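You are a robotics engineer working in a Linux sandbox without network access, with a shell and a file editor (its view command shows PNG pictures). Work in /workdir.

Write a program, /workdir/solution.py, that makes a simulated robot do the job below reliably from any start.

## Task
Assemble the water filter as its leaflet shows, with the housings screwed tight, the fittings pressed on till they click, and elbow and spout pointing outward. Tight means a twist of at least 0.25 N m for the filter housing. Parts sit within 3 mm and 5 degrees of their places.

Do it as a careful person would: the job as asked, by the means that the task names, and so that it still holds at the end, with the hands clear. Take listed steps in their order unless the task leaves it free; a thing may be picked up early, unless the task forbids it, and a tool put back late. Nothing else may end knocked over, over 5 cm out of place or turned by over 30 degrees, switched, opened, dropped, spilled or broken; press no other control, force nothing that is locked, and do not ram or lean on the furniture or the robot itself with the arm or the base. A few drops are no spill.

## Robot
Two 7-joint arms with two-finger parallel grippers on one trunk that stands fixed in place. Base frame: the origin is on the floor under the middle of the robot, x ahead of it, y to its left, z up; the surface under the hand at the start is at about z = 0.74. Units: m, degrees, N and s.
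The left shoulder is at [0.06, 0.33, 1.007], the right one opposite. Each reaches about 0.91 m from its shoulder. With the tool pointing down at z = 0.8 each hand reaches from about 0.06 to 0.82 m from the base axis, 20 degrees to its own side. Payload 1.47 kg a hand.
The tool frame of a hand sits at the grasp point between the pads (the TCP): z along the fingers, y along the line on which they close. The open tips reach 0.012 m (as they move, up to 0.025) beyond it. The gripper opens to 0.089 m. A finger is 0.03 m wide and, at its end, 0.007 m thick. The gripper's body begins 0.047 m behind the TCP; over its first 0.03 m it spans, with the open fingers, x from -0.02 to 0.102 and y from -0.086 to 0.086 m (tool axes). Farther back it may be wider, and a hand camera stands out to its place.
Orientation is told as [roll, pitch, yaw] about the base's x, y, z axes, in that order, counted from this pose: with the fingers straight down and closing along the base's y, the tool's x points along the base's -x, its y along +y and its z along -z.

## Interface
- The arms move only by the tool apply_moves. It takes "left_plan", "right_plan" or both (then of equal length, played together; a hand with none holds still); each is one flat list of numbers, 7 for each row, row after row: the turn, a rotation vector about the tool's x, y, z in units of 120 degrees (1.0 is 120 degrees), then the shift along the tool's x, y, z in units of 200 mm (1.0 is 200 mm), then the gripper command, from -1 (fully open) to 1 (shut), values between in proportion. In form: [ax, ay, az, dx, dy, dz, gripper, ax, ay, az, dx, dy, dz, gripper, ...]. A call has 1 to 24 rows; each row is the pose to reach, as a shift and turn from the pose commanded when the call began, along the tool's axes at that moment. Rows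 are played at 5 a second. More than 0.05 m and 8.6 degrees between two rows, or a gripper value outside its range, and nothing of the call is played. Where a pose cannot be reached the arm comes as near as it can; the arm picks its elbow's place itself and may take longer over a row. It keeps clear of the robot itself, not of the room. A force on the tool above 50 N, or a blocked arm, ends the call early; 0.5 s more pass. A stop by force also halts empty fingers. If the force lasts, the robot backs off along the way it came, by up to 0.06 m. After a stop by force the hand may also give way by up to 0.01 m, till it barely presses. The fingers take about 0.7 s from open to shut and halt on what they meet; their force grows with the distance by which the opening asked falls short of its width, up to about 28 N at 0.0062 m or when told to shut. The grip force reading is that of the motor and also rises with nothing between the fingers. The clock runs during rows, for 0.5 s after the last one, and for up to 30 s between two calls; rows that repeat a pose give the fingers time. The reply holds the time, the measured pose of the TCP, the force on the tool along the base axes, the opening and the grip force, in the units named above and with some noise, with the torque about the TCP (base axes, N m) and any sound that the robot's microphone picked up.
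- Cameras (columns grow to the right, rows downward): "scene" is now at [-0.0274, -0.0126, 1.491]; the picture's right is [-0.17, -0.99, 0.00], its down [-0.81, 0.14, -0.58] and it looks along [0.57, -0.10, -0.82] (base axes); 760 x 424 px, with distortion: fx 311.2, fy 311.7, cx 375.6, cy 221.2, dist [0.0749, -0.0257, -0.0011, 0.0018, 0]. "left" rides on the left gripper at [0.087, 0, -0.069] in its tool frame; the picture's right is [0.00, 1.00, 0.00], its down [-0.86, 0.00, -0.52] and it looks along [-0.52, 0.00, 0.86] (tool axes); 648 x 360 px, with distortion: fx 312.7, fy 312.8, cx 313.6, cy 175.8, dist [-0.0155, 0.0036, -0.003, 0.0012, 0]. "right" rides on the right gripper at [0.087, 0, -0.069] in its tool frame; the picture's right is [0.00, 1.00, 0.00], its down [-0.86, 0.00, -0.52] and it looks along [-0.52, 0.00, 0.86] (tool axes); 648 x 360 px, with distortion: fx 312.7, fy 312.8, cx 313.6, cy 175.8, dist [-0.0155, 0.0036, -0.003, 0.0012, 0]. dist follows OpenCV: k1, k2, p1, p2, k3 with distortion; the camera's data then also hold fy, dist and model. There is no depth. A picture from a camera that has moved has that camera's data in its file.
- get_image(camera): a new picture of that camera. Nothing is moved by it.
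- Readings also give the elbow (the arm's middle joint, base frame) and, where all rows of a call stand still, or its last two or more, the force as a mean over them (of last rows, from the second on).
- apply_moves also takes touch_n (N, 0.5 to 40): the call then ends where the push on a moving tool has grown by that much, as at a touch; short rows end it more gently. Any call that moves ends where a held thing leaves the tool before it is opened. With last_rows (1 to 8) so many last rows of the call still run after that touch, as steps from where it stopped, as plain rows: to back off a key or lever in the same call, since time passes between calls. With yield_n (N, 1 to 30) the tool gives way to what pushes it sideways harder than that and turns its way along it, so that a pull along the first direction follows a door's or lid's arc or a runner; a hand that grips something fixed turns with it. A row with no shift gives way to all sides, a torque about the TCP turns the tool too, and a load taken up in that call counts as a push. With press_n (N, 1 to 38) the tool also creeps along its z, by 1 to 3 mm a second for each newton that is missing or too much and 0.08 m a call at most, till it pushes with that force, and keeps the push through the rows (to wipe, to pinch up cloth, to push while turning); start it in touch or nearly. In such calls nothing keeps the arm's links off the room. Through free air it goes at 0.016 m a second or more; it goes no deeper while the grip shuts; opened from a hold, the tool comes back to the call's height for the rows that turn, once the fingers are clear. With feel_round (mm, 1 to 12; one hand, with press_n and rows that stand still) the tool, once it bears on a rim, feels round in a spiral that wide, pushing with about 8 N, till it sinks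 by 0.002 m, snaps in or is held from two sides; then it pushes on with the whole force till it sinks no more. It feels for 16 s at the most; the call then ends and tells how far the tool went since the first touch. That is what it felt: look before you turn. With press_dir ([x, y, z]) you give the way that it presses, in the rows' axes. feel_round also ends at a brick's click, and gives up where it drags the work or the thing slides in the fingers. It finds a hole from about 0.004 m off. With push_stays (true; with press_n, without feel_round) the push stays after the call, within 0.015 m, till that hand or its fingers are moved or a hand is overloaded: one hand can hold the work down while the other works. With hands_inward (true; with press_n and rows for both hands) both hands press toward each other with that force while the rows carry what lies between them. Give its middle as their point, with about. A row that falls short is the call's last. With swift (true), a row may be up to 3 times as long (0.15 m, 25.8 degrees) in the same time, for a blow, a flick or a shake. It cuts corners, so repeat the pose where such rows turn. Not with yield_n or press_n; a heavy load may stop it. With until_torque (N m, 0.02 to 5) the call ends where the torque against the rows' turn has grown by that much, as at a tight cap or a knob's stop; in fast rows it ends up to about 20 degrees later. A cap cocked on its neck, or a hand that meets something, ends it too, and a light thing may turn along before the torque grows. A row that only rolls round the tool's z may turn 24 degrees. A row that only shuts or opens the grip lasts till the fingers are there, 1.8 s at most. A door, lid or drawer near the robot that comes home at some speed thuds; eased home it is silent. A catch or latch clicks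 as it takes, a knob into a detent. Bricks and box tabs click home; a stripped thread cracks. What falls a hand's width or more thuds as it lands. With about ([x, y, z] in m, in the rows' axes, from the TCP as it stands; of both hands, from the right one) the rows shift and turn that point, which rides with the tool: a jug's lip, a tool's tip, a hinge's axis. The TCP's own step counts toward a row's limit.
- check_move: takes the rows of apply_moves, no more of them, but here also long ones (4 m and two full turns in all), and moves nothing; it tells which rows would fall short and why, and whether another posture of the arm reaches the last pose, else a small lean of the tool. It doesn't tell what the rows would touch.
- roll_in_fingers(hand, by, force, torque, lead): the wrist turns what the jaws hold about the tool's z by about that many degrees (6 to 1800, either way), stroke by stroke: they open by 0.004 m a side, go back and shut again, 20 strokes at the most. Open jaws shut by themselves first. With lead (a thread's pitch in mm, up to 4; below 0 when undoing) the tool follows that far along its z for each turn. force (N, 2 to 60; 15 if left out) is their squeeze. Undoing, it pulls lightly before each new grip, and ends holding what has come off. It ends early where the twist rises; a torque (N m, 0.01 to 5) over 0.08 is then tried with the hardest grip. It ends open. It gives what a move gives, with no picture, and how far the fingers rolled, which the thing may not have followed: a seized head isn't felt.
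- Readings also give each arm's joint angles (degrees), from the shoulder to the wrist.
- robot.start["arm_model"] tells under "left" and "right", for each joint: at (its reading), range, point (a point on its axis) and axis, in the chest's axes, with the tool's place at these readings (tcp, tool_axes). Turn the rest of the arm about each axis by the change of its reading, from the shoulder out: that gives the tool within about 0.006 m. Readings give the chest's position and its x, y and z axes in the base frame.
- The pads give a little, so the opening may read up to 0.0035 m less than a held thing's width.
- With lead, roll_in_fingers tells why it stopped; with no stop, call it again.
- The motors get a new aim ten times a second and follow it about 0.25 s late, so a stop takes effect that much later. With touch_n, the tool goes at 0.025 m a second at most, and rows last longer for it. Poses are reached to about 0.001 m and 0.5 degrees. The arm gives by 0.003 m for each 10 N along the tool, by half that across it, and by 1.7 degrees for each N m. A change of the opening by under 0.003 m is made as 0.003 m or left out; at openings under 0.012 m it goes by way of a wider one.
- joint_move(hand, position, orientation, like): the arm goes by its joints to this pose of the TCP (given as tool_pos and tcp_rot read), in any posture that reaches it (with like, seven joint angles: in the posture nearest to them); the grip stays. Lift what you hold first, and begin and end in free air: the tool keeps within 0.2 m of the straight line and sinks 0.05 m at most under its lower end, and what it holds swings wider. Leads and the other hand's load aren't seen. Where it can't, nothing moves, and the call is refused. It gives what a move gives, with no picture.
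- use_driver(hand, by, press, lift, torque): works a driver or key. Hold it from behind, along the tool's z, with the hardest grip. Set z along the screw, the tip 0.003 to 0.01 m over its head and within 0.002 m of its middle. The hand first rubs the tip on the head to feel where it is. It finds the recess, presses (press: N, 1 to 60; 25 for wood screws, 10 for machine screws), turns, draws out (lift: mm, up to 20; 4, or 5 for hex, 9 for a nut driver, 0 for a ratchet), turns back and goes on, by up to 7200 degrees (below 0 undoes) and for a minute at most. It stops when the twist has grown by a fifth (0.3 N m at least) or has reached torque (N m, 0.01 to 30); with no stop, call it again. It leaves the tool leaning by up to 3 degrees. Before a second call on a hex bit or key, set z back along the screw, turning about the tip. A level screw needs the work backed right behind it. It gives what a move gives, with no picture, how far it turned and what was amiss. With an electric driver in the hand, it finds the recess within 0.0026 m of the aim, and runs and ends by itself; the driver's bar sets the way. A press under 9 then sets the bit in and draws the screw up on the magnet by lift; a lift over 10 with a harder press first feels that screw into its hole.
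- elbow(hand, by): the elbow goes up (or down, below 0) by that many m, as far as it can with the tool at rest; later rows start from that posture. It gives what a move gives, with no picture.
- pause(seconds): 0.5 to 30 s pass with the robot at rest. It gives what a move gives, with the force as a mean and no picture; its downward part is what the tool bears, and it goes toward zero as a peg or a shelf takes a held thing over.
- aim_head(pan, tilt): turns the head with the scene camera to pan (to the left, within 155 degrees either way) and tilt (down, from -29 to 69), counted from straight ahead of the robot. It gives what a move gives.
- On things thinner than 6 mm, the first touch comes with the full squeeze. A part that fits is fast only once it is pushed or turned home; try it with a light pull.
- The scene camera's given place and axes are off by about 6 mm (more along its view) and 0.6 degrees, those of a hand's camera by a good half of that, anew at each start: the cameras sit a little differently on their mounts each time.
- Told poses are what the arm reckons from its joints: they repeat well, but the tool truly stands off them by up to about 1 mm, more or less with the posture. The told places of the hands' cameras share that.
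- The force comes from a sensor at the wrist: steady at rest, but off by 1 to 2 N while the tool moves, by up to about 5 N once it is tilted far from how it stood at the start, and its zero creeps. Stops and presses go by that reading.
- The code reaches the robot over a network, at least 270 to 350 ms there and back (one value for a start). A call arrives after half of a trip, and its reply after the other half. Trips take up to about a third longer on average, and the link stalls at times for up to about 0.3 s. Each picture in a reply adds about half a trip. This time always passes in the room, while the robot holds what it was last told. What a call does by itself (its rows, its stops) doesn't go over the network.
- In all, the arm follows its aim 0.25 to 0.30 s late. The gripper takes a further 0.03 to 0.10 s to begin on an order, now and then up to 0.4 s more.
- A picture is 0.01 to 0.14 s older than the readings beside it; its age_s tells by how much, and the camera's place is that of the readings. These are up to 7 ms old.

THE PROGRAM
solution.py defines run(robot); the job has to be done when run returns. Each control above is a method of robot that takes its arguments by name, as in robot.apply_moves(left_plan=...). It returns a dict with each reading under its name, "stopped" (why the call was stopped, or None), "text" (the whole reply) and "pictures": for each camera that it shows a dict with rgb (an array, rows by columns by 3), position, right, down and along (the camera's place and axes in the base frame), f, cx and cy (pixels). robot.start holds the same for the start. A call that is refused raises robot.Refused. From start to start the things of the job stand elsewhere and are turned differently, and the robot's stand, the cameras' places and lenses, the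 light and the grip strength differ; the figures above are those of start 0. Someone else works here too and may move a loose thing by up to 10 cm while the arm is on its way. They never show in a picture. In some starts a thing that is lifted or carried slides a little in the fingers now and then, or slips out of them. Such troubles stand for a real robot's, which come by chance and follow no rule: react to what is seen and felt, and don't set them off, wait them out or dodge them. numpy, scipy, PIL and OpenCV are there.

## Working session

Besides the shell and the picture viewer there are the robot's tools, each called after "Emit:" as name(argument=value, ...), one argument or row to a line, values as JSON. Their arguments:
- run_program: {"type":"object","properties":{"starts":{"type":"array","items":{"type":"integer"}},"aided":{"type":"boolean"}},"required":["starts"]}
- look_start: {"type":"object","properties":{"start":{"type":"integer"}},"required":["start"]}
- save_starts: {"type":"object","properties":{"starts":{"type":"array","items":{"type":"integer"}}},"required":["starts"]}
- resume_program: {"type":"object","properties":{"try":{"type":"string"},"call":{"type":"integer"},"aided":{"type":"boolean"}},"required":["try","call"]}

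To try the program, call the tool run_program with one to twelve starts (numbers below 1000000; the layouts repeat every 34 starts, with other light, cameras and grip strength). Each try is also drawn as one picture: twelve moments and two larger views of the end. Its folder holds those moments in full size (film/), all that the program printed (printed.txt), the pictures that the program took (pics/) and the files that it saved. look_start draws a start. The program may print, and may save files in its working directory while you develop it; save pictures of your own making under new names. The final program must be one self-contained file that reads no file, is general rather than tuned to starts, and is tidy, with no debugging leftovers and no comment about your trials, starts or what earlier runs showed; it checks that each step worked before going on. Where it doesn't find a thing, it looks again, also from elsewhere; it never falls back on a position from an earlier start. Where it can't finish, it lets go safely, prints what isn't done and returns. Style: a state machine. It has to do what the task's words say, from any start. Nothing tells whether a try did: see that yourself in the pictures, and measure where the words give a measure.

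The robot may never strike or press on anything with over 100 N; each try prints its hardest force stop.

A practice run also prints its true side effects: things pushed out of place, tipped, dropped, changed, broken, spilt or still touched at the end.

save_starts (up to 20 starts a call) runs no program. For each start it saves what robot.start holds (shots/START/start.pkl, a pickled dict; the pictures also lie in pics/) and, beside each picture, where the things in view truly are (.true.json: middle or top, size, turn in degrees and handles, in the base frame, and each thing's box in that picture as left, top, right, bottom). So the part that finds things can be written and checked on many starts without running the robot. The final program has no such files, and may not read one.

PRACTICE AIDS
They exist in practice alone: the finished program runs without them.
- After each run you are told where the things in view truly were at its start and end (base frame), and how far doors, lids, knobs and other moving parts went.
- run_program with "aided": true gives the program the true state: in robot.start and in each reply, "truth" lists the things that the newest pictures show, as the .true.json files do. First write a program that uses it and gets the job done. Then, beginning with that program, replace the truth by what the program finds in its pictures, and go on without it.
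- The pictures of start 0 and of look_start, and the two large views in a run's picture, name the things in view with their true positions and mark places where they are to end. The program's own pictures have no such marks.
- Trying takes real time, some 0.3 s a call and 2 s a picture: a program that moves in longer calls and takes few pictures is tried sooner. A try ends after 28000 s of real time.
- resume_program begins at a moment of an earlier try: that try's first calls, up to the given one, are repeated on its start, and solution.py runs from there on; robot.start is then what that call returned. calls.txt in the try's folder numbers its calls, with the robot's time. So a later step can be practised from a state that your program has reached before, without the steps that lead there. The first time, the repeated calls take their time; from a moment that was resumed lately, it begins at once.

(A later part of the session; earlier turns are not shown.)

Emit:
run_program(
  starts=[250,251,252,253,254,255,256,257,258],
  aided=true,
)

```text
start 250: the program ran to its end; ended at 1323 s after 520 calls; force stops 0; side effects: filter inlet on the floor; picture: runs/038_start250/film.png
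truly, at the start (base frame, m): filter base middle [0.636, -0.036, 0.771], turned -1.0 degrees; sealing ring middle [0.521, 0.396, 0.758], turned -93.0 degrees; sediment cartridge middle [0.691, 0.299, 0.798], turned -93.0 degrees; cartridge plug middle [0.605, 0.374, 0.765], turned -93.0 degrees; sealing ring middle [0.516, 0.31, 0.758], turned -93.0 degrees; carbon cartridge middle [0.804, 0.42, 0.79], turned 57.0 degrees; cartridge plug middle [0.601, 0.305, 0.765], turned -93.0 degrees; sealing ring middle [0.511, 0.223, 0.758], turned -93.0 degrees; resin cartridge middle [0.718, 0.399, 0.798], turned 149.0 degrees; cartridge plug middle [0.437, -0.03, 0.755], turned -99.0 degrees; filter housing middle [0.652, -0.185, 0.776], turned 162.0 degrees; filter housing middle [0.553, -0.317, 0.776], turned -152.0 degrees; filter housing middle [0.685, -0.446, 0.773], turned -92.0 degrees; inlet elbow middle [0.525, 0.144, 0.749], turned -152.0 degrees; pressure gauge middle [0.548, -0.234, 0.765], turned 90.0 degrees; flow knob middle [0.455, -0.162, 0.752], turned -51.0 degrees
truly, at the end (base frame, m): filter base middle [0.636, -0.036, 0.771], turned -1.0 degrees; sealing ring middle [0.521, 0.396, 0.758], turned -93.0 degrees; sediment cartridge middle [0.691, 0.299, 0.798], turned -93.0 degrees; cartridge plug middle [0.605, 0.374, 0.765], turned -93.0 degrees; sealing ring middle [0.516, 0.31, 0.758], turned -93.0 degrees; carbon cartridge middle [0.804, 0.42, 0.79], turned 57.0 degrees; cartridge plug middle [0.601, 0.305, 0.765], turned -93.0 degrees; sealing ring middle [0.511, 0.223, 0.758], turned -93.0 degrees; resin cartridge middle [0.718, 0.399, 0.798], turned 149.0 degrees; cartridge plug middle [0.448, -0.038, 0.754], turned -111.0 degrees;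 filter housing middle [0.724, -0.005, 0.849], turned 149.0 degrees; filter housing middle [0.55, -0.003, 0.849], turned 149.0 degrees; filter housing middle [0.637, -0.004, 0.849], turned 135.0 degrees; inlet elbow middle [0.227, -0.17, 0.009], turned -147.0 degrees; pressure gauge middle [0.596, -0.085, 0.793], turned 178.0 degrees; flow knob middle [0.671, -0.086, 0.788], turned 27.0 degrees
4 mishaps; ['Not done: elbow (stage 7), spout (stage '] ['CAP'] ring 230 ring 260 ring 313 sediment 334 carbon 457 resin 406 plug 165 plug 229 plug 304 elbow 999 real 2435 s, sim 1322 s

start 251: the program ran to its end; ended at 1452 s after 613 calls; force stops 0; side effects: filter spout on the floor; picture: runs/038_start251/film.png
truly, at the start (base frame, m): filter base middle [0.562, 0.005, 0.771], turned 124.0 degrees; sealing ring middle [0.513, 0.386, 0.758], turned -90.0 degrees; sediment cartridge middle [0.664, 0.273, 0.798], turned -52.0 degrees; cartridge plug middle [0.598, 0.369, 0.765], turned -90.0 degrees; sealing ring middle [0.513, 0.299, 0.758], turned -90.0 degrees; carbon cartridge middle [0.457, 0.485, 0.79], turned -59.0 degrees; cartridge plug middle [0.677, 0.36, 0.763], turned 94.0 degrees; sealing ring middle [0.513, 0.212, 0.758], turned -90.0 degrees; resin cartridge middle [0.744, 0.089, 0.79], turned 173.0 degrees; cartridge plug middle [0.75, 0.4, 0.756], turned 96.0 degrees; filter housing middle [0.615, -0.459, 0.772], turned -93.0 degrees; filter housing middle [0.704, -0.282, 0.776], turned -1.0 degrees; filter housing middle [0.491, -0.458, 0.768], turned -16.0 degrees; inlet elbow middle [0.753, 0.021, 0.749], turned -110.0 degrees; pressure gauge middle [0.518, -0.342, 0.765], turned 94.0 degrees; flow knob middle [0.435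, -0.267, 0.752], turned 112.0 degrees
truly, at the end (base frame, m): filter base middle [0.562, 0.004, 0.771], turned 125.0 degrees; sealing ring middle [0.513, 0.386, 0.758], turned -90.0 degrees; sediment cartridge middle [0.664, 0.273, 0.798], turned -52.0 degrees; cartridge plug middle [0.598, 0.369, 0.765], turned -90.0 degrees; sealing ring middle [0.513, 0.299, 0.758], turned -90.0 degrees; carbon cartridge middle [0.457, 0.485, 0.79], turned -59.0 degrees; cartridge plug middle [0.677, 0.36, 0.763], turned 94.0 degrees; sealing ring middle [0.513, 0.212, 0.758], turned -90.0 degrees; resin cartridge middle [0.744, 0.089, 0.79], turned 173.0 degrees; cartridge plug middle [0.75, 0.4, 0.756], turned 96.0 degrees; filter housing middle [0.586, -0.085, 0.849], turned -156.0 degrees; filter housing middle [0.536, -0.014, 0.849], turned 155.0 degrees; filter housing middle [0.486, 0.057, 0.849], turned -163.0 degrees; inlet elbow middle [0.67, -0.063, 0.792], turned 125.0 degrees; pressure gauge middle [0.626, 0.0, 0.793], turned 161.0 degrees; flow knob middle [0.583, 0.062, 0.788], turned -173.0 degrees
12 mishaps; ['Not done: spout (stage 7)'] ['CAP'] ring 307 ring 228 ring 159 sediment 368 carbon 507 resin 263 plug 469 plug 405 plug 351 (elbow yaw -180) real 2429 s, sim 1451 s

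start 252: the program ran to its end; ended at 1096 s after 468 calls; force stops 0; side effects: none; picture: runs/038_start252/film.png
truly, at the start (base frame, m): filter base middle [0.58, 0.12, 0.771], turned -176.0 degrees; sealing ring middle [0.52, 0.442, 0.758], turned -90.0 degrees; sediment cartridge middle [0.661, 0.353, 0.798], turned -13.0 degrees; cartridge plug middle [0.707, 0.418, 0.763], turned -122.0 degrees; sealing ring middle [0.52, 0.355, 0.758], turned -90.0 degrees; carbon cartridge middle [0.492, 0.549, 0.79], turned -169.0 degrees; cartridge plug middle [0.64, 0.29, 0.762], turned 82.0 degrees; sealing ring middle [0.52, 0.268, 0.758], turned -90.0 degrees; resin cartridge middle [0.445, 0.475, 0.79], turned 45.0 degrees; cartridge plug middle [0.738, -0.021, 0.755], turned 91.0 degrees; filter housing middle [0.412, -0.054, 0.768], turned 82.0 degrees; filter housing middle [0.674, -0.294, 0.776], turned 110.0 degrees; filter housing middle [0.769, -0.101, 0.768], turned 15.0 degrees; inlet elbow middle [0.49, -0.449, 0.749], turned 144.0 degrees; pressure gauge middle [0.584, -0.194, 0.765], turned -75.0 degrees; flow knob middle [0.462, -0.116, 0.752], turned -93.0 degrees
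truly, at the end (base frame, m): filter base middle [0.58, 0.119, 0.771], turned -176.0 degrees; sealing ring middle [0.52, 0.442, 0.758], turned -90.0 degrees; sediment cartridge middle [0.661, 0.353, 0.798], turned -13.0 degrees; cartridge plug middle [0.707, 0.418, 0.763], turned -122.0 degrees; sealing ring middle [0.52, 0.355, 0.758], turned -90.0 degrees; carbon cartridge middle [0.492, 0.549, 0.79], turned -169.0 degrees; cartridge plug middle [0.64, 0.29, 0.762], turned 82.0 degrees; sealing ring middle [0.52, 0.268, 0.758], turned -90.0 degrees; resin cartridge middle [0.445, 0.475, 0.79], turned 45.0 degrees; cartridge plug middle [0.738, -0.021, 0.755], turned 91.0 degrees; filter housing middle [0.669, 0.093, 0.849], turned 78.0 degrees; filter housing middle [0.582, 0.087, 0.849], turned -87.0 degrees; filter housing middle [0.495, 0.082, 0.849], turned -68.0 degrees; inlet elbow middle [0.694, 0.177, 0.792], turned -173.0 degrees; pressure gauge middle [0.617, 0.171, 0.793], turned -67.0 degrees; flow knob middle [0.542, 0.167, 0.788], turned -70.0 degrees
5 mishaps; ['The filter is assembled.'] [] ring 231 ring 192 ring 190 sediment 261 carbon 472 resin 399 plug 182 plug 227 plug 280 (elbow yaw -177) real 1823 s, sim 1096 s

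start 253: the program ran to its end; ended at 1482 s after 625 calls; force stops 0; side effects: filter spout is still touched; picture: runs/038_start253/film.png
truly, at the start (base frame, m): filter base middle [0.499, -0.119, 0.771], turned -91.0 degrees; sealing ring middle [0.412, 0.296, 0.758], turned -92.0 degrees; sediment cartridge middle [0.552, 0.197, 0.798], turned 18.0 degrees; cartridge plug middle [0.465, 0.195, 0.762], turned 157.0 degrees; sealing ring middle [0.41, 0.209, 0.758], turned -92.0 degrees; carbon cartridge middle [0.358, -0.053, 0.79], turned -77.0 degrees; cartridge plug middle [0.611, 0.267, 0.763], turned 91.0 degrees; sealing ring middle [0.408, 0.122, 0.758], turned -92.0 degrees; resin cartridge middle [0.618, 0.041, 0.79], turned -21.0 degrees; cartridge plug middle [0.337, 0.165, 0.755], turned -140.0 degrees; filter housing middle [0.369, -0.243, 0.768], turned 62.0 degrees; filter housing middle [0.59, -0.427, 0.776], turned -143.0 degrees; filter housing middle [0.541, -0.545, 0.772], turned -89.0 degrees; inlet elbow middle [0.329, -0.118, 0.749], turned -132.0 degrees; pressure gauge middle [0.53, -0.353, 0.765], turned 13.0 degrees; flow knob middle [0.332, -0.404, 0.752], turned -75.0 degrees
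truly, at the end (base frame, m): filter base middle [0.5, -0.119, 0.771], turned -91.0 degrees; sealing ring middle [0.412, 0.296, 0.758], turned -92.0 degrees; sediment cartridge middle [0.552, 0.197, 0.798], turned 18.0 degrees; cartridge plug middle [0.465, 0.195, 0.762], turned 157.0 degrees; sealing ring middle [0.41, 0.209, 0.758], turned -92.0 degrees; carbon cartridge middle [0.358, -0.053, 0.79], turned -77.0 degrees; cartridge plug middle [0.611, 0.267, 0.763], turned 91.0 degrees; sealing ring middle [0.408, 0.122, 0.758], turned -92.0 degrees; resin cartridge middle [0.618, 0.041, 0.79], turned -21.0 degrees; cartridge plug middle [0.337, 0.165, 0.755], turned -140.0 degrees; filter housing middle [0.533, -0.032, 0.849], turned 136.0 degrees; filter housing middle [0.532, -0.12, 0.849], turned -60.0 degrees; filter housing middle [0.531, -0.206, 0.849], turned -50.0 degrees; inlet elbow middle [0.466, 0.003, 0.785], turned 92.0 degrees; pressure gauge middle [0.45, -0.079, 0.793], turned 83.0 degrees; flow knob middle [0.449, -0.154, 0.788], turned 75.0 degrees
12 mishaps; ['Not done: elbow (stage 7), spout (stage '] ['CAP'] ring 200 ring 272 ring 351 sediment 232 carbon 190 resin 265 plug 265 plug 342 plug 423 elbow 16 real 2430 s, sim 1481 s

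start 254: the program ran to its end; ended at 1490 s after 594 calls; force stops 0; side effects: filter spout is still touched; picture: runs/038_start254/film.png
truly, at the start (base frame, m): filter base middle [0.66, 0.002, 0.771], turned -98.0 degrees; sealing ring middle [0.513, 0.388, 0.758], turned -90.0 degrees; sediment cartridge middle [0.693, 0.261, 0.798], turned 71.0 degrees; cartridge plug middle [0.598, 0.371, 0.765], turned -90.0 degrees; sealing ring middle [0.513, 0.301, 0.758], turned -90.0 degrees; carbon cartridge middle [0.52, 0.046, 0.79], turned -146.0 degrees; cartridge plug middle [0.598, 0.301, 0.765], turned -90.0 degrees; sealing ring middle [0.512, 0.214, 0.758], turned -90.0 degrees; resin cartridge middle [0.813, 0.404, 0.758], turned -86.0 degrees; cartridge plug middle [0.67, 0.434, 0.756], turned -75.0 degrees; filter housing middle [0.456, -0.154, 0.768], turned 180.0 degrees; filter housing middle [0.679, -0.338, 0.776], turned -62.0 degrees; filter housing middle [0.55, -0.456, 0.772], turned -88.0 degrees; inlet elbow middle [0.661, -0.19, 0.757], turned 17.0 degrees; pressure gauge middle [0.534, -0.256, 0.765], turned -152.0 degrees; flow knob middle [0.457, 0.053, 0.752], turned -47.0 degrees
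truly, at the end (base frame, m): filter base middle [0.657, 0.001, 0.771], turned -98.0 degrees; sealing ring middle [0.513, 0.388, 0.758], turned -90.0 degrees; sediment cartridge middle [0.693, 0.261, 0.798], turned 71.0 degrees; cartridge plug middle [0.598, 0.371, 0.765], turned -90.0 degrees; sealing ring middle [0.513, 0.301, 0.758], turned -90.0 degrees; carbon cartridge middle [0.52, 0.046, 0.79], turned -146.0 degrees; cartridge plug middle [0.598, 0.301, 0.765], turned -90.0 degrees; sealing ring middle [0.512, 0.214, 0.758], turned -90.0 degrees; resin cartridge middle [0.813, 0.404, 0.758], turned -86.0 degrees; cartridge plug middle [0.67, 0.434, 0.756], turned -75.0 degrees; filter housing middle [0.678, -0.089, 0.849], turned 172.0 degrees; filter housing middle [0.689, -0.003, 0.849], turned -114.0 degrees; filter housing middle [0.701, 0.083, 0.849], turned -129.0 degrees; inlet elbow middle [0.558, -0.081, 0.749], turned 114.0 degrees; pressure gauge middle [0.613, 0.048, 0.793], turned -176.0 degrees; flow knob middle [0.603, -0.027, 0.788], turned -153.0 degrees
17 mishaps; ['Not done: elbow (stage 7), spout (stage '] ['CAP'] ring 231 ring 281 ring 346 sediment 181 carbon 179 resin 517 plug 267 plug 338 plug 414 elbow 219 real 2551 s, sim 1490 s

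start 255: the program ran to its end; ended at 1425 s after 569 calls; force stops 0; side effects: filter housing2 on the floor; picture: runs/038_start255/film.png
truly, at the start (base frame, m): filter base middle [0.61, 0.04, 0.771], turned -1.0 degrees; sealing ring middle [0.586, 0.43, 0.758], turned -88.0 degrees; sediment cartridge middle [0.742, 0.357, 0.798], turned 68.0 degrees; cartridge plug middle [0.671, 0.415, 0.765], turned -88.0 degrees; sealing ring middle [0.588, 0.343, 0.758], turned -88.0 degrees; carbon cartridge middle [0.66, 0.557, 0.79], turned -90.0 degrees; cartridge plug middle [0.707, 0.292, 0.762], turned 166.0 degrees; sealing ring middle [0.591, 0.256, 0.758], turned -88.0 degrees; resin cartridge middle [0.89, 0.504, 0.79], turned -73.0 degrees; cartridge plug middle [0.528, 0.16, 0.755], turned 168.0 degrees; filter housing middle [0.71, -0.43, 0.768], turned -94.0 degrees; filter housing middle [0.732, -0.25, 0.776], turned 93.0 degrees; filter housing middle [0.779, -0.062, 0.768], turned 96.0 degrees; inlet elbow middle [0.491, -0.261, 0.749], turned 97.0 degrees; pressure gauge middle [0.596, -0.22, 0.765], turned 66.0 degrees; flow knob middle [0.595, -0.083, 0.752], turned -13.0 degrees
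truly, at the end (base frame, m): filter base middle [0.61, 0.041, 0.771], turned -1.0 degrees; sealing ring middle [0.586, 0.43, 0.758], turned -88.0 degrees; sediment cartridge middle [0.742, 0.357, 0.798], turned 68.0 degrees; cartridge plug middle [0.671, 0.415, 0.765], turned -88.0 degrees; sealing ring middle [0.588, 0.343, 0.758], turned -88.0 degrees; carbon cartridge middle [0.66, 0.557, 0.79], turned -90.0 degrees; cartridge plug middle [0.707, 0.292, 0.762], turned 166.0 degrees; sealing ring middle [0.591, 0.256, 0.758], turned -88.0 degrees; resin cartridge middle [0.89, 0.504, 0.79], turned -73.0 degrees; cartridge plug middle [0.509, 0.479, 0.754], turned -60.0 degrees; filter housing middle [0.697, 0.072, 0.849], turned 61.0 degrees; filter housing middle [0.61, 0.073, 0.849], turned -91.0 degrees; filter housing middle [0.215, 0.206, 0.028], turned -167.0 degrees; inlet elbow middle [0.491, -0.261, 0.749], turned 97.0 degrees; pressure gauge middle [0.596, -0.22, 0.765], turned 66.0 degrees; flow knob middle [0.595, -0.083, 0.752], turned -13.0 degrees
3 mishaps; ['Not done: housing (stage 5), gauge (stag'] ['CAP'] ring 195 ring 185 ring 214 sediment 358 carbon 488 resin 475 plug 308 plug 266 plug 250 housing 86 gauge 215 knob 95 elbow 258 real 2435 s, sim 1424 s

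start 256: the program ran to its end; ended at 1270 s after 472 calls; force stops 0; side effects: none; picture: runs/038_start256/film.png
truly, at the start (base frame, m): filter base middle [0.484, 0.005, 0.771], turned -100.0 degrees; sealing ring middle [0.42, 0.392, 0.758], turned -90.0 degrees; sediment cartridge middle [0.567, 0.305, 0.798], turned -13.0 degrees; cartridge plug middle [0.505, 0.375, 0.765], turned -90.0 degrees; sealing ring middle [0.42, 0.305, 0.758], turned -90.0 degrees; carbon cartridge middle [0.335, 0.125, 0.79], turned 46.0 degrees; cartridge plug middle [0.505, 0.305, 0.765], turned -90.0 degrees; sealing ring middle [0.42, 0.218, 0.758], turned -90.0 degrees; resin cartridge middle [0.639, 0.072, 0.79], turned 34.0 degrees; cartridge plug middle [0.401, 0.463, 0.755], turned 31.0 degrees; filter housing middle [0.629, -0.194, 0.775], turned 60.0 degrees; filter housing middle [0.6, -0.295, 0.81], turned -90.0 degrees; filter housing middle [0.507, -0.564, 0.768], turned 55.0 degrees; inlet elbow middle [0.628, -0.017, 0.749], turned 105.0 degrees; pressure gauge middle [0.407, -0.312, 0.765], turned -173.0 degrees; flow knob middle [0.374, -0.467, 0.752], turned -79.0 degrees
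truly, at the end (base frame, m): filter base middle [0.484, 0.004, 0.771], turned -100.0 degrees; sealing ring middle [0.42, 0.392, 0.758], turned -90.0 degrees; sediment cartridge middle [0.567, 0.305, 0.798], turned -13.0 degrees; cartridge plug middle [0.505, 0.375, 0.765], turned -90.0 degrees; sealing ring middle [0.42, 0.305, 0.758], turned -90.0 degrees; carbon cartridge middle [0.62, 0.21, 0.798], turned 26.0 degrees; cartridge plug middle [0.505, 0.305, 0.765], turned -90.0 degrees; sealing ring middle [0.52, 0.491, 0.742], turned -67.0 degrees; resin cartridge middle [0.639, 0.072, 0.79], turned 34.0 degrees; cartridge plug middle [0.401, 0.463, 0.755], turned 31.0 degrees; filter housing middle [0.5, -0.087, 0.849], turned -41.0 degrees; filter housing middle [0.515, -0.001, 0.849], turned -36.0 degrees; filter housing middle [0.531, 0.084, 0.849], turned -120.0 degrees; inlet elbow middle [0.679, -0.104, 0.756], turned -132.0 degrees; pressure gauge middle [0.442, 0.053, 0.793], turned -88.0 degrees; flow knob middle [0.429, -0.021, 0.788], turned 74.0 degrees
6 mishaps; ['Not done: elbow (stage 7)'] ['CAP'] ring 248 ring 322 ring 401 sediment 226 carbon 238 resin 214 plug 250 plug 327 plug 408 elbow 324 real 2421 s, sim 1270 s

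start 257: the program ran to its end; ended at 1245 s after 473 calls; force stops 0; side effects: none; picture: runs/038_start257/film.png
truly, at the start (base frame, m): filter base middle [0.645, 0.024, 0.771], turned -87.0 degrees; sealing ring middle [0.506, 0.417, 0.758], turned -93.0 degrees; sediment cartridge middle [0.675, 0.304, 0.798], turned -23.0 degrees; cartridge plug middle [0.676, 0.371, 0.763], turned -159.0 degrees; sealing ring middle [0.501, 0.33, 0.758], turned -93.0 degrees; carbon cartridge middle [0.464, 0.139, 0.79], turned -130.0 degrees; cartridge plug middle [0.616, 0.278, 0.762], turned -5.0 degrees; sealing ring middle [0.497, 0.243, 0.758], turned -93.0 degrees; resin cartridge middle [0.768, 0.152, 0.79], turned 75.0 degrees; cartridge plug middle [0.451, 0.036, 0.755], turned 118.0 degrees; filter housing middle [0.698, -0.214, 0.775], turned 12.0 degrees; filter housing middle [0.634, -0.284, 0.776], turned -9.0 degrees; filter housing middle [0.628, -0.588, 0.768], turned 84.0 degrees; inlet elbow middle [0.491, -0.182, 0.757], turned 150.0 degrees; pressure gauge middle [0.562, -0.232, 0.765], turned 129.0 degrees; flow knob middle [0.493, -0.377, 0.76], turned -84.0 degrees
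truly, at the end (base frame, m): filter base middle [0.644, 0.023, 0.771], turned -87.0 degrees; sealing ring middle [0.506, 0.417, 0.758], turned -93.0 degrees; sediment cartridge middle [0.675, 0.304, 0.798], turned -23.0 degrees; cartridge plug middle [0.676, 0.371, 0.763], turned -159.0 degrees; sealing ring middle [0.501, 0.33, 0.758], turned -93.0 degrees; carbon cartridge middle [0.464, 0.139, 0.79], turned -130.0 degrees; cartridge plug middle [0.616, 0.278, 0.762], turned -5.0 degrees; sealing ring middle [0.497, 0.243, 0.758], turned -93.0 degrees; resin cartridge middle [0.481, -0.07, 0.79], turned 83.0 degrees; cartridge plug middle [0.451, 0.036, 0.755], turned 118.0 degrees; filter housing middle [0.676, 0.025, 0.849], turned 166.0 degrees; filter housing middle [0.68, -0.062, 0.849], turned 168.0 degrees; filter housing middle [0.672, 0.112, 0.849], turned 168.0 degrees; inlet elbow middle [0.579, 0.13, 0.788], turned -112.0 degrees; pressure gauge middle [0.592, 0.061, 0.793], turned -148.0 degrees; flow knob middle [0.596, -0.014, 0.788], turned 10.0 degrees
6 mishaps; ['Not done: elbow (stage 7), spout (stage '] ['CAP'] ring 219 ring 283 ring 357 sediment 195 carbon 243 resin 203 plug 211 plug 257 plug 279 elbow 12 real 2410 s, sim 1244 s

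start 258: the program ran to its end; ended at 1120 s after 398 calls; force stops 0; side effects: none; picture: runs/038_start258/film.png
truly, at the start (base frame, m): filter base middle [0.668, 0.021, 0.771], turned 98.0 degrees; sealing ring middle [0.57, 0.392, 0.758], turned -90.0 degrees; sediment cartridge middle [0.745, 0.305, 0.798], turned -90.0 degrees; cartridge plug middle [0.655, 0.375, 0.765], turned -90.0 degrees; sealing ring middle [0.57, 0.305, 0.758], turned -90.0 degrees; carbon cartridge middle [0.481, 0.279, 0.79], turned 152.0 degrees; cartridge plug middle [0.655, 0.305, 0.765], turned -90.0 degrees; sealing ring middle [0.57, 0.218, 0.758], turned -90.0 degrees; resin cartridge middle [0.764, 0.49, 0.758], turned -176.0 degrees; cartridge plug middle [0.536, 0.087, 0.755], turned -156.0 degrees; filter housing middle [0.551, -0.433, 0.774], turned -90.0 degrees; filter housing middle [0.726, -0.3, 0.776], turned 45.0 degrees; filter housing middle [0.633, -0.156, 0.768], turned 89.0 degrees; inlet elbow middle [0.82, -0.024, 0.749], turned -125.0 degrees; pressure gauge middle [0.568, -0.35, 0.765], turned -40.0 degrees; flow knob middle [0.485, -0.326, 0.752], turned 74.0 degrees
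truly, at the end (base frame, m): filter base middle [0.668, 0.021, 0.771], turned 98.0 degrees; sealing ring middle [0.57, 0.392, 0.758], turned -90.0 degrees; sediment cartridge middle [0.745, 0.305, 0.798], turned -90.0 degrees; cartridge plug middle [0.655, 0.375, 0.765], turned -90.0 degrees; sealing ring middle [0.57, 0.305, 0.758], turned -90.0 degrees; carbon cartridge middle [0.481, 0.279, 0.79], turned 152.0 degrees; cartridge plug middle [0.655, 0.305, 0.765], turned -90.0 degrees; sealing ring middle [0.57, 0.218, 0.758], turned -90.0 degrees; resin cartridge middle [0.764, 0.49, 0.758], turned -176.0 degrees; cartridge plug middle [0.536, 0.087, 0.755], turned -156.0 degrees; filter housing middle [0.648, -0.07, 0.849], turned -118.0 degrees; filter housing middle [0.624, 0.103, 0.849], turned 177.0 degrees; filter housing middle [0.636, 0.017, 0.849], turned 80.0 degrees; inlet elbow middle [0.821, -0.024, 0.749], turned -126.0 degrees; pressure gauge middle [0.723, -0.012, 0.793], turned -25.0 degrees; flow knob middle [0.713, 0.062, 0.788], turned 65.0 degrees
2 mishaps; ['Not done: elbow (stage 7), spout (stage '] ['CAP'] ring 299 ring 213 ring 129 sediment 388 carbon 307 resin 417 plug 229 plug 174 plug 153 elbow 116 real 2530 s, sim 1120 s
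```

```bash
cd /workdir && for s in 253 257; do echo "=== $s"; grep -nE "^(==|While|DROP|FAIL|VERDICT|Not done)|hunt|give_up|shove|lay_down" runs/038_start$s/trace.txt | cut -c1-200 | tail -50; done
```

```text
=== 253
118:== right elbow ASIDE [ 593.  -486.   757.4] tilt 90 cost 9.1 lean 31/30 w44 at [ 330.1 -117.6  749.7] tilt 89
134:== right elbow ASIDE [ 585. -558.  740.] tilt 0 cost 8.1 lean 30/60 w44 at [ 607.  -469.6  757.5] tilt 90
149:== right elbow step 14 cost 3.4 lean 15/15 w44 at [ 584.9 -570.1  756. ] tilt 0
155:While in 'grasp': the held thing left the tool
158:   501 s call 223 snap 76 hunt missing ['elbow']
164:== right elbow ASIDE [ 617.  -334.   757.5] tilt 90 cost 5.1 lean 4/0 w32 at [ 619.7 -596.3  750. ] tilt 89
178:== right elbow ASIDE [ 594.6 -376.   748. ] tilt 0 cost 8.5 lean 60/30 w44 at [ 605.3 -349.3  757.7] tilt 90
193:== right elbow step 14 cost 1.9 lean 15/15 w20 at [ 604.7 -368.5  764. ] tilt 0
200:DROP elbow at [464.6 -64.8 931.3]
201:While in 'carry': DROPPED elbow
204:   656 s call 285 snap 101 hunt missing ['elbow']
207:   669 s call 295 snap 103 hunt missing ['elbow']
210:   689 s call 305 snap 105 hunt missing ['elbow']
215:   711 s call 315 snap 107 hunt missing ['elbow']
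219:   739 s call 324 snap 109 hunt missing ['elbow']
223:   763 s call 334 snap 111 hunt missing ['elbow']
227:   793 s call 344 snap 113 hunt missing ['elbow']
229:While in 'hunt': the right hand met something on its way
232:   819 s call 352 snap 116 hunt missing ['elbow']
237:   831 s call 362 snap 118 hunt missing ['elbow']
241:   859 s call 371 snap 120 hunt missing ['elbow']
245:   882 s call 381 snap 122 hunt missing ['elbow']
249:   904 s call 390 snap 124 hunt missing ['elbow']
253:   940 s call 402 snap 126 hunt missing ['elbow']
261:== right spout step 15 cost 1.1 lean 0/0 w12 at [ 499.8 -443.3  836.2] tilt 0
266:DROP spout at [ 498.1 -380.9  958.5]
267:While in 'carry': DROPPED spout
270:  1032 s call 431 snap 135 hunt missing ['spout board', 'spout', 'elbow']
278:== right spout step 16 cost 5.5 lean 23/45 w12 at [ 428.7 -379.7  808.7] tilt 62
293:While in 'insert': the spout stops 24 mm over its place
297:== right spout step 16 cost 1.3 lean -/46 w12 at [ 516.9 -506.3  868.7] tilt 0
314:== right spout step 15 cost 1.1 lean 0/0 w12 at [ 516.8 -504.2  837.3] tilt 0
320:While in 'grasp': the hand met something on its way to the spout
325:== right spout step 15 cost 1.1 lean 0/0 w12 at [ 515.5 -505.1  837.3] tilt 0
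330:While in 'grasp': the hand met something on its way to the spout
335:== right spout step 15 cost 1.5 lean 15/15 w12 at [ 515.6 -505.2  837.3] tilt 0
341:While in 'grasp': the hand met something on its way to the spout
346:== right spout ASIDE [ 531.7 -535.1  747.5] tilt 0 cost 5.9 lean 43/43 w2 at [ 515.8 -504.7  837.3] tilt 0
349:While in 'reach': things near the spout are not where they were
352:  1214 s call 517 snap 176 hunt missing ['spout board', 'spout', 'elbow']
359:  1229 s call 527 snap 178 hunt missing ['spout', 'elbow']
368:== right spout step 16 cost 14.3 lean 20/75 w12 at [ 434.4 -557.7  753.4] tilt 95
389:While in 'insert': the spout stops 25 mm over its place
394:== right spout ASIDE [ 412.  -625.3  749.5] tilt 90 cost 0.8 lean -/10 w12 at [ 474.8 -452.6  868.6] tilt 0
408:== right spout step 16 cost 7.9 lean 47/45 w12 at [ 505.9 -609.7  749.6] tilt 92
426:While in 'insert': the spout stops 22 mm over its place
430:== right spout step 16 cost 1.2 lean -/44 w12 at [ 516.3 -506.8  869.1] tilt 0
443:While in 'insert': the spout stops 21 mm over its place
446:Not done: elbow (stage 7), spout (stage 7)
447:VERDICT ring 200 ring 272 ring 351 sediment 232 carbon 190 resin 265 plug 265 plug 342 plug 423 elbow 16 ['CAP']
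=== 257
7:== right housing ASIDE [469.  -16.3 767.8] tilt 90 cost 2.2 lean 13/15 w56 at [ 697.1 -214.6  775. ] tilt 92
21:== right housing step 10 cost 5.4 lean 31/60 w56 at [500.8 -69.6 768.3] tilt 91
42:== right housing step 11 cost 6.8 lean 21/75 w56 at [ 634.5 -284.5  776.1] tilt 89
64:== left resin ASIDE [480.1 -70.  740. ] tilt 0 cost 1.3 lean 15/15 w38 at [768.  151.8 790. ] tilt 0
81:   302 s call 129 snap 41 hunt missing ['housing']
85:== right housing ASIDE [ 620.4 -579.1  767.5] tilt 91 cost 11.1 lean 30/30 w2 at [ 625.9 -586.8  768.5] tilt 91
88:   385 s call 143 snap 44 shove 
90:   399 s call 147 snap 46 hunt missing ['housing']
94:== right housing ASIDE [ 544.9 -565.1  766.7] tilt 91 cost 8.3 lean 38/38 w2 at [ 675.1 -589.2  767.6] tilt 91
97:   445 s call 159 snap 49 shove 
99:   460 s call 164 snap 51 hunt missing ['housing']
103:== right housing ASIDE [ 494.2 -575.7  767.2] tilt 90 cost 8.0 lean 33/33 w2 at [ 619.3 -590.1  768.6] tilt 90
106:   506 s call 176 snap 54 shove 
108:   521 s call 181 snap 56 hunt missing ['housing']
112:== right housing ASIDE [ 691.  -323.7  775.8] tilt 90 cost 17.6 lean 45/0 w56 at [ 570.5 -586.4  768.5] tilt 90
127:== right housing step 9 cost 5.9 lean 30/60 w56 at [ 663.3 -269.8  775.9] tilt 90
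148:== right knob step 13 cost 2.0 lean 0/0 w28 at [ 491.5 -376.4  759.9] tilt 0
175:== right gauge step 12 cost 1.6 lean 15/15 w34 at [ 561.5 -231.8  765.2] tilt 0
202:== right elbow ASIDE [494.   80.4 740. ] tilt 0 cost 8.5 lean 30/60 w44 at [ 489.8 -182.   757.5] tilt 89
217:== left elbow step 14 cost 2.2 lean 15/15 w20 at [500.2  70.5 756. ] tilt 0
225:DROP elbow at [579.4 121.7 857.5]
226:While in 'carry': DROPPED elbow
229:   910 s call 347 snap 111 hunt missing ['elbow']
235:== right spout step 15 cost 1.2 lean 1/0 w12 at [ 557.8 -325.   836.2] tilt 1
240:DROP spout at [ 580.2 -287.5  958.2]
241:While in 'carry': DROPPED spout
244:   988 s call 371 snap 120 hunt missing ['spout board', 'spout']
251:== left spout step 16 cost 9.8 lean 32/60 w12 at [ 505.4 -231.6  756.9] tilt 92
269:While in 'insert': the spout stops 23 mm over its place
273:== left spout step 16 cost 2.4 lean -/58 w12 at [ 520.7 -362.   868.9] tilt 0
286:While in 'insert': the spout stops 24 mm over its place
290:== left spout step 16 cost 2.6 lean -/59 w12 at [ 520.6 -362.   869.8] tilt 0
303:While in 'insert': the spout stops 17 mm over its place
307:== left spout step 16 cost 2.8 lean -/61 w12 at [ 521.1 -361.   870.6] tilt 1
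318:While in 'align': the spout has shifted in the fingers
323:  1201 s call 457 snap 149 lay_down 
326:  1219 s call 460 snap 151 hunt missing ['spout board', 'spout']
331:Not done: elbow (stage 7), spout (stage 7)
332:VERDICT ring 219 ring 283 ring 357 sediment 195 carbon 243 resin 203 plug 211 plug 257 plug 279 elbow 12 ['lay_down', 'CAP']
```

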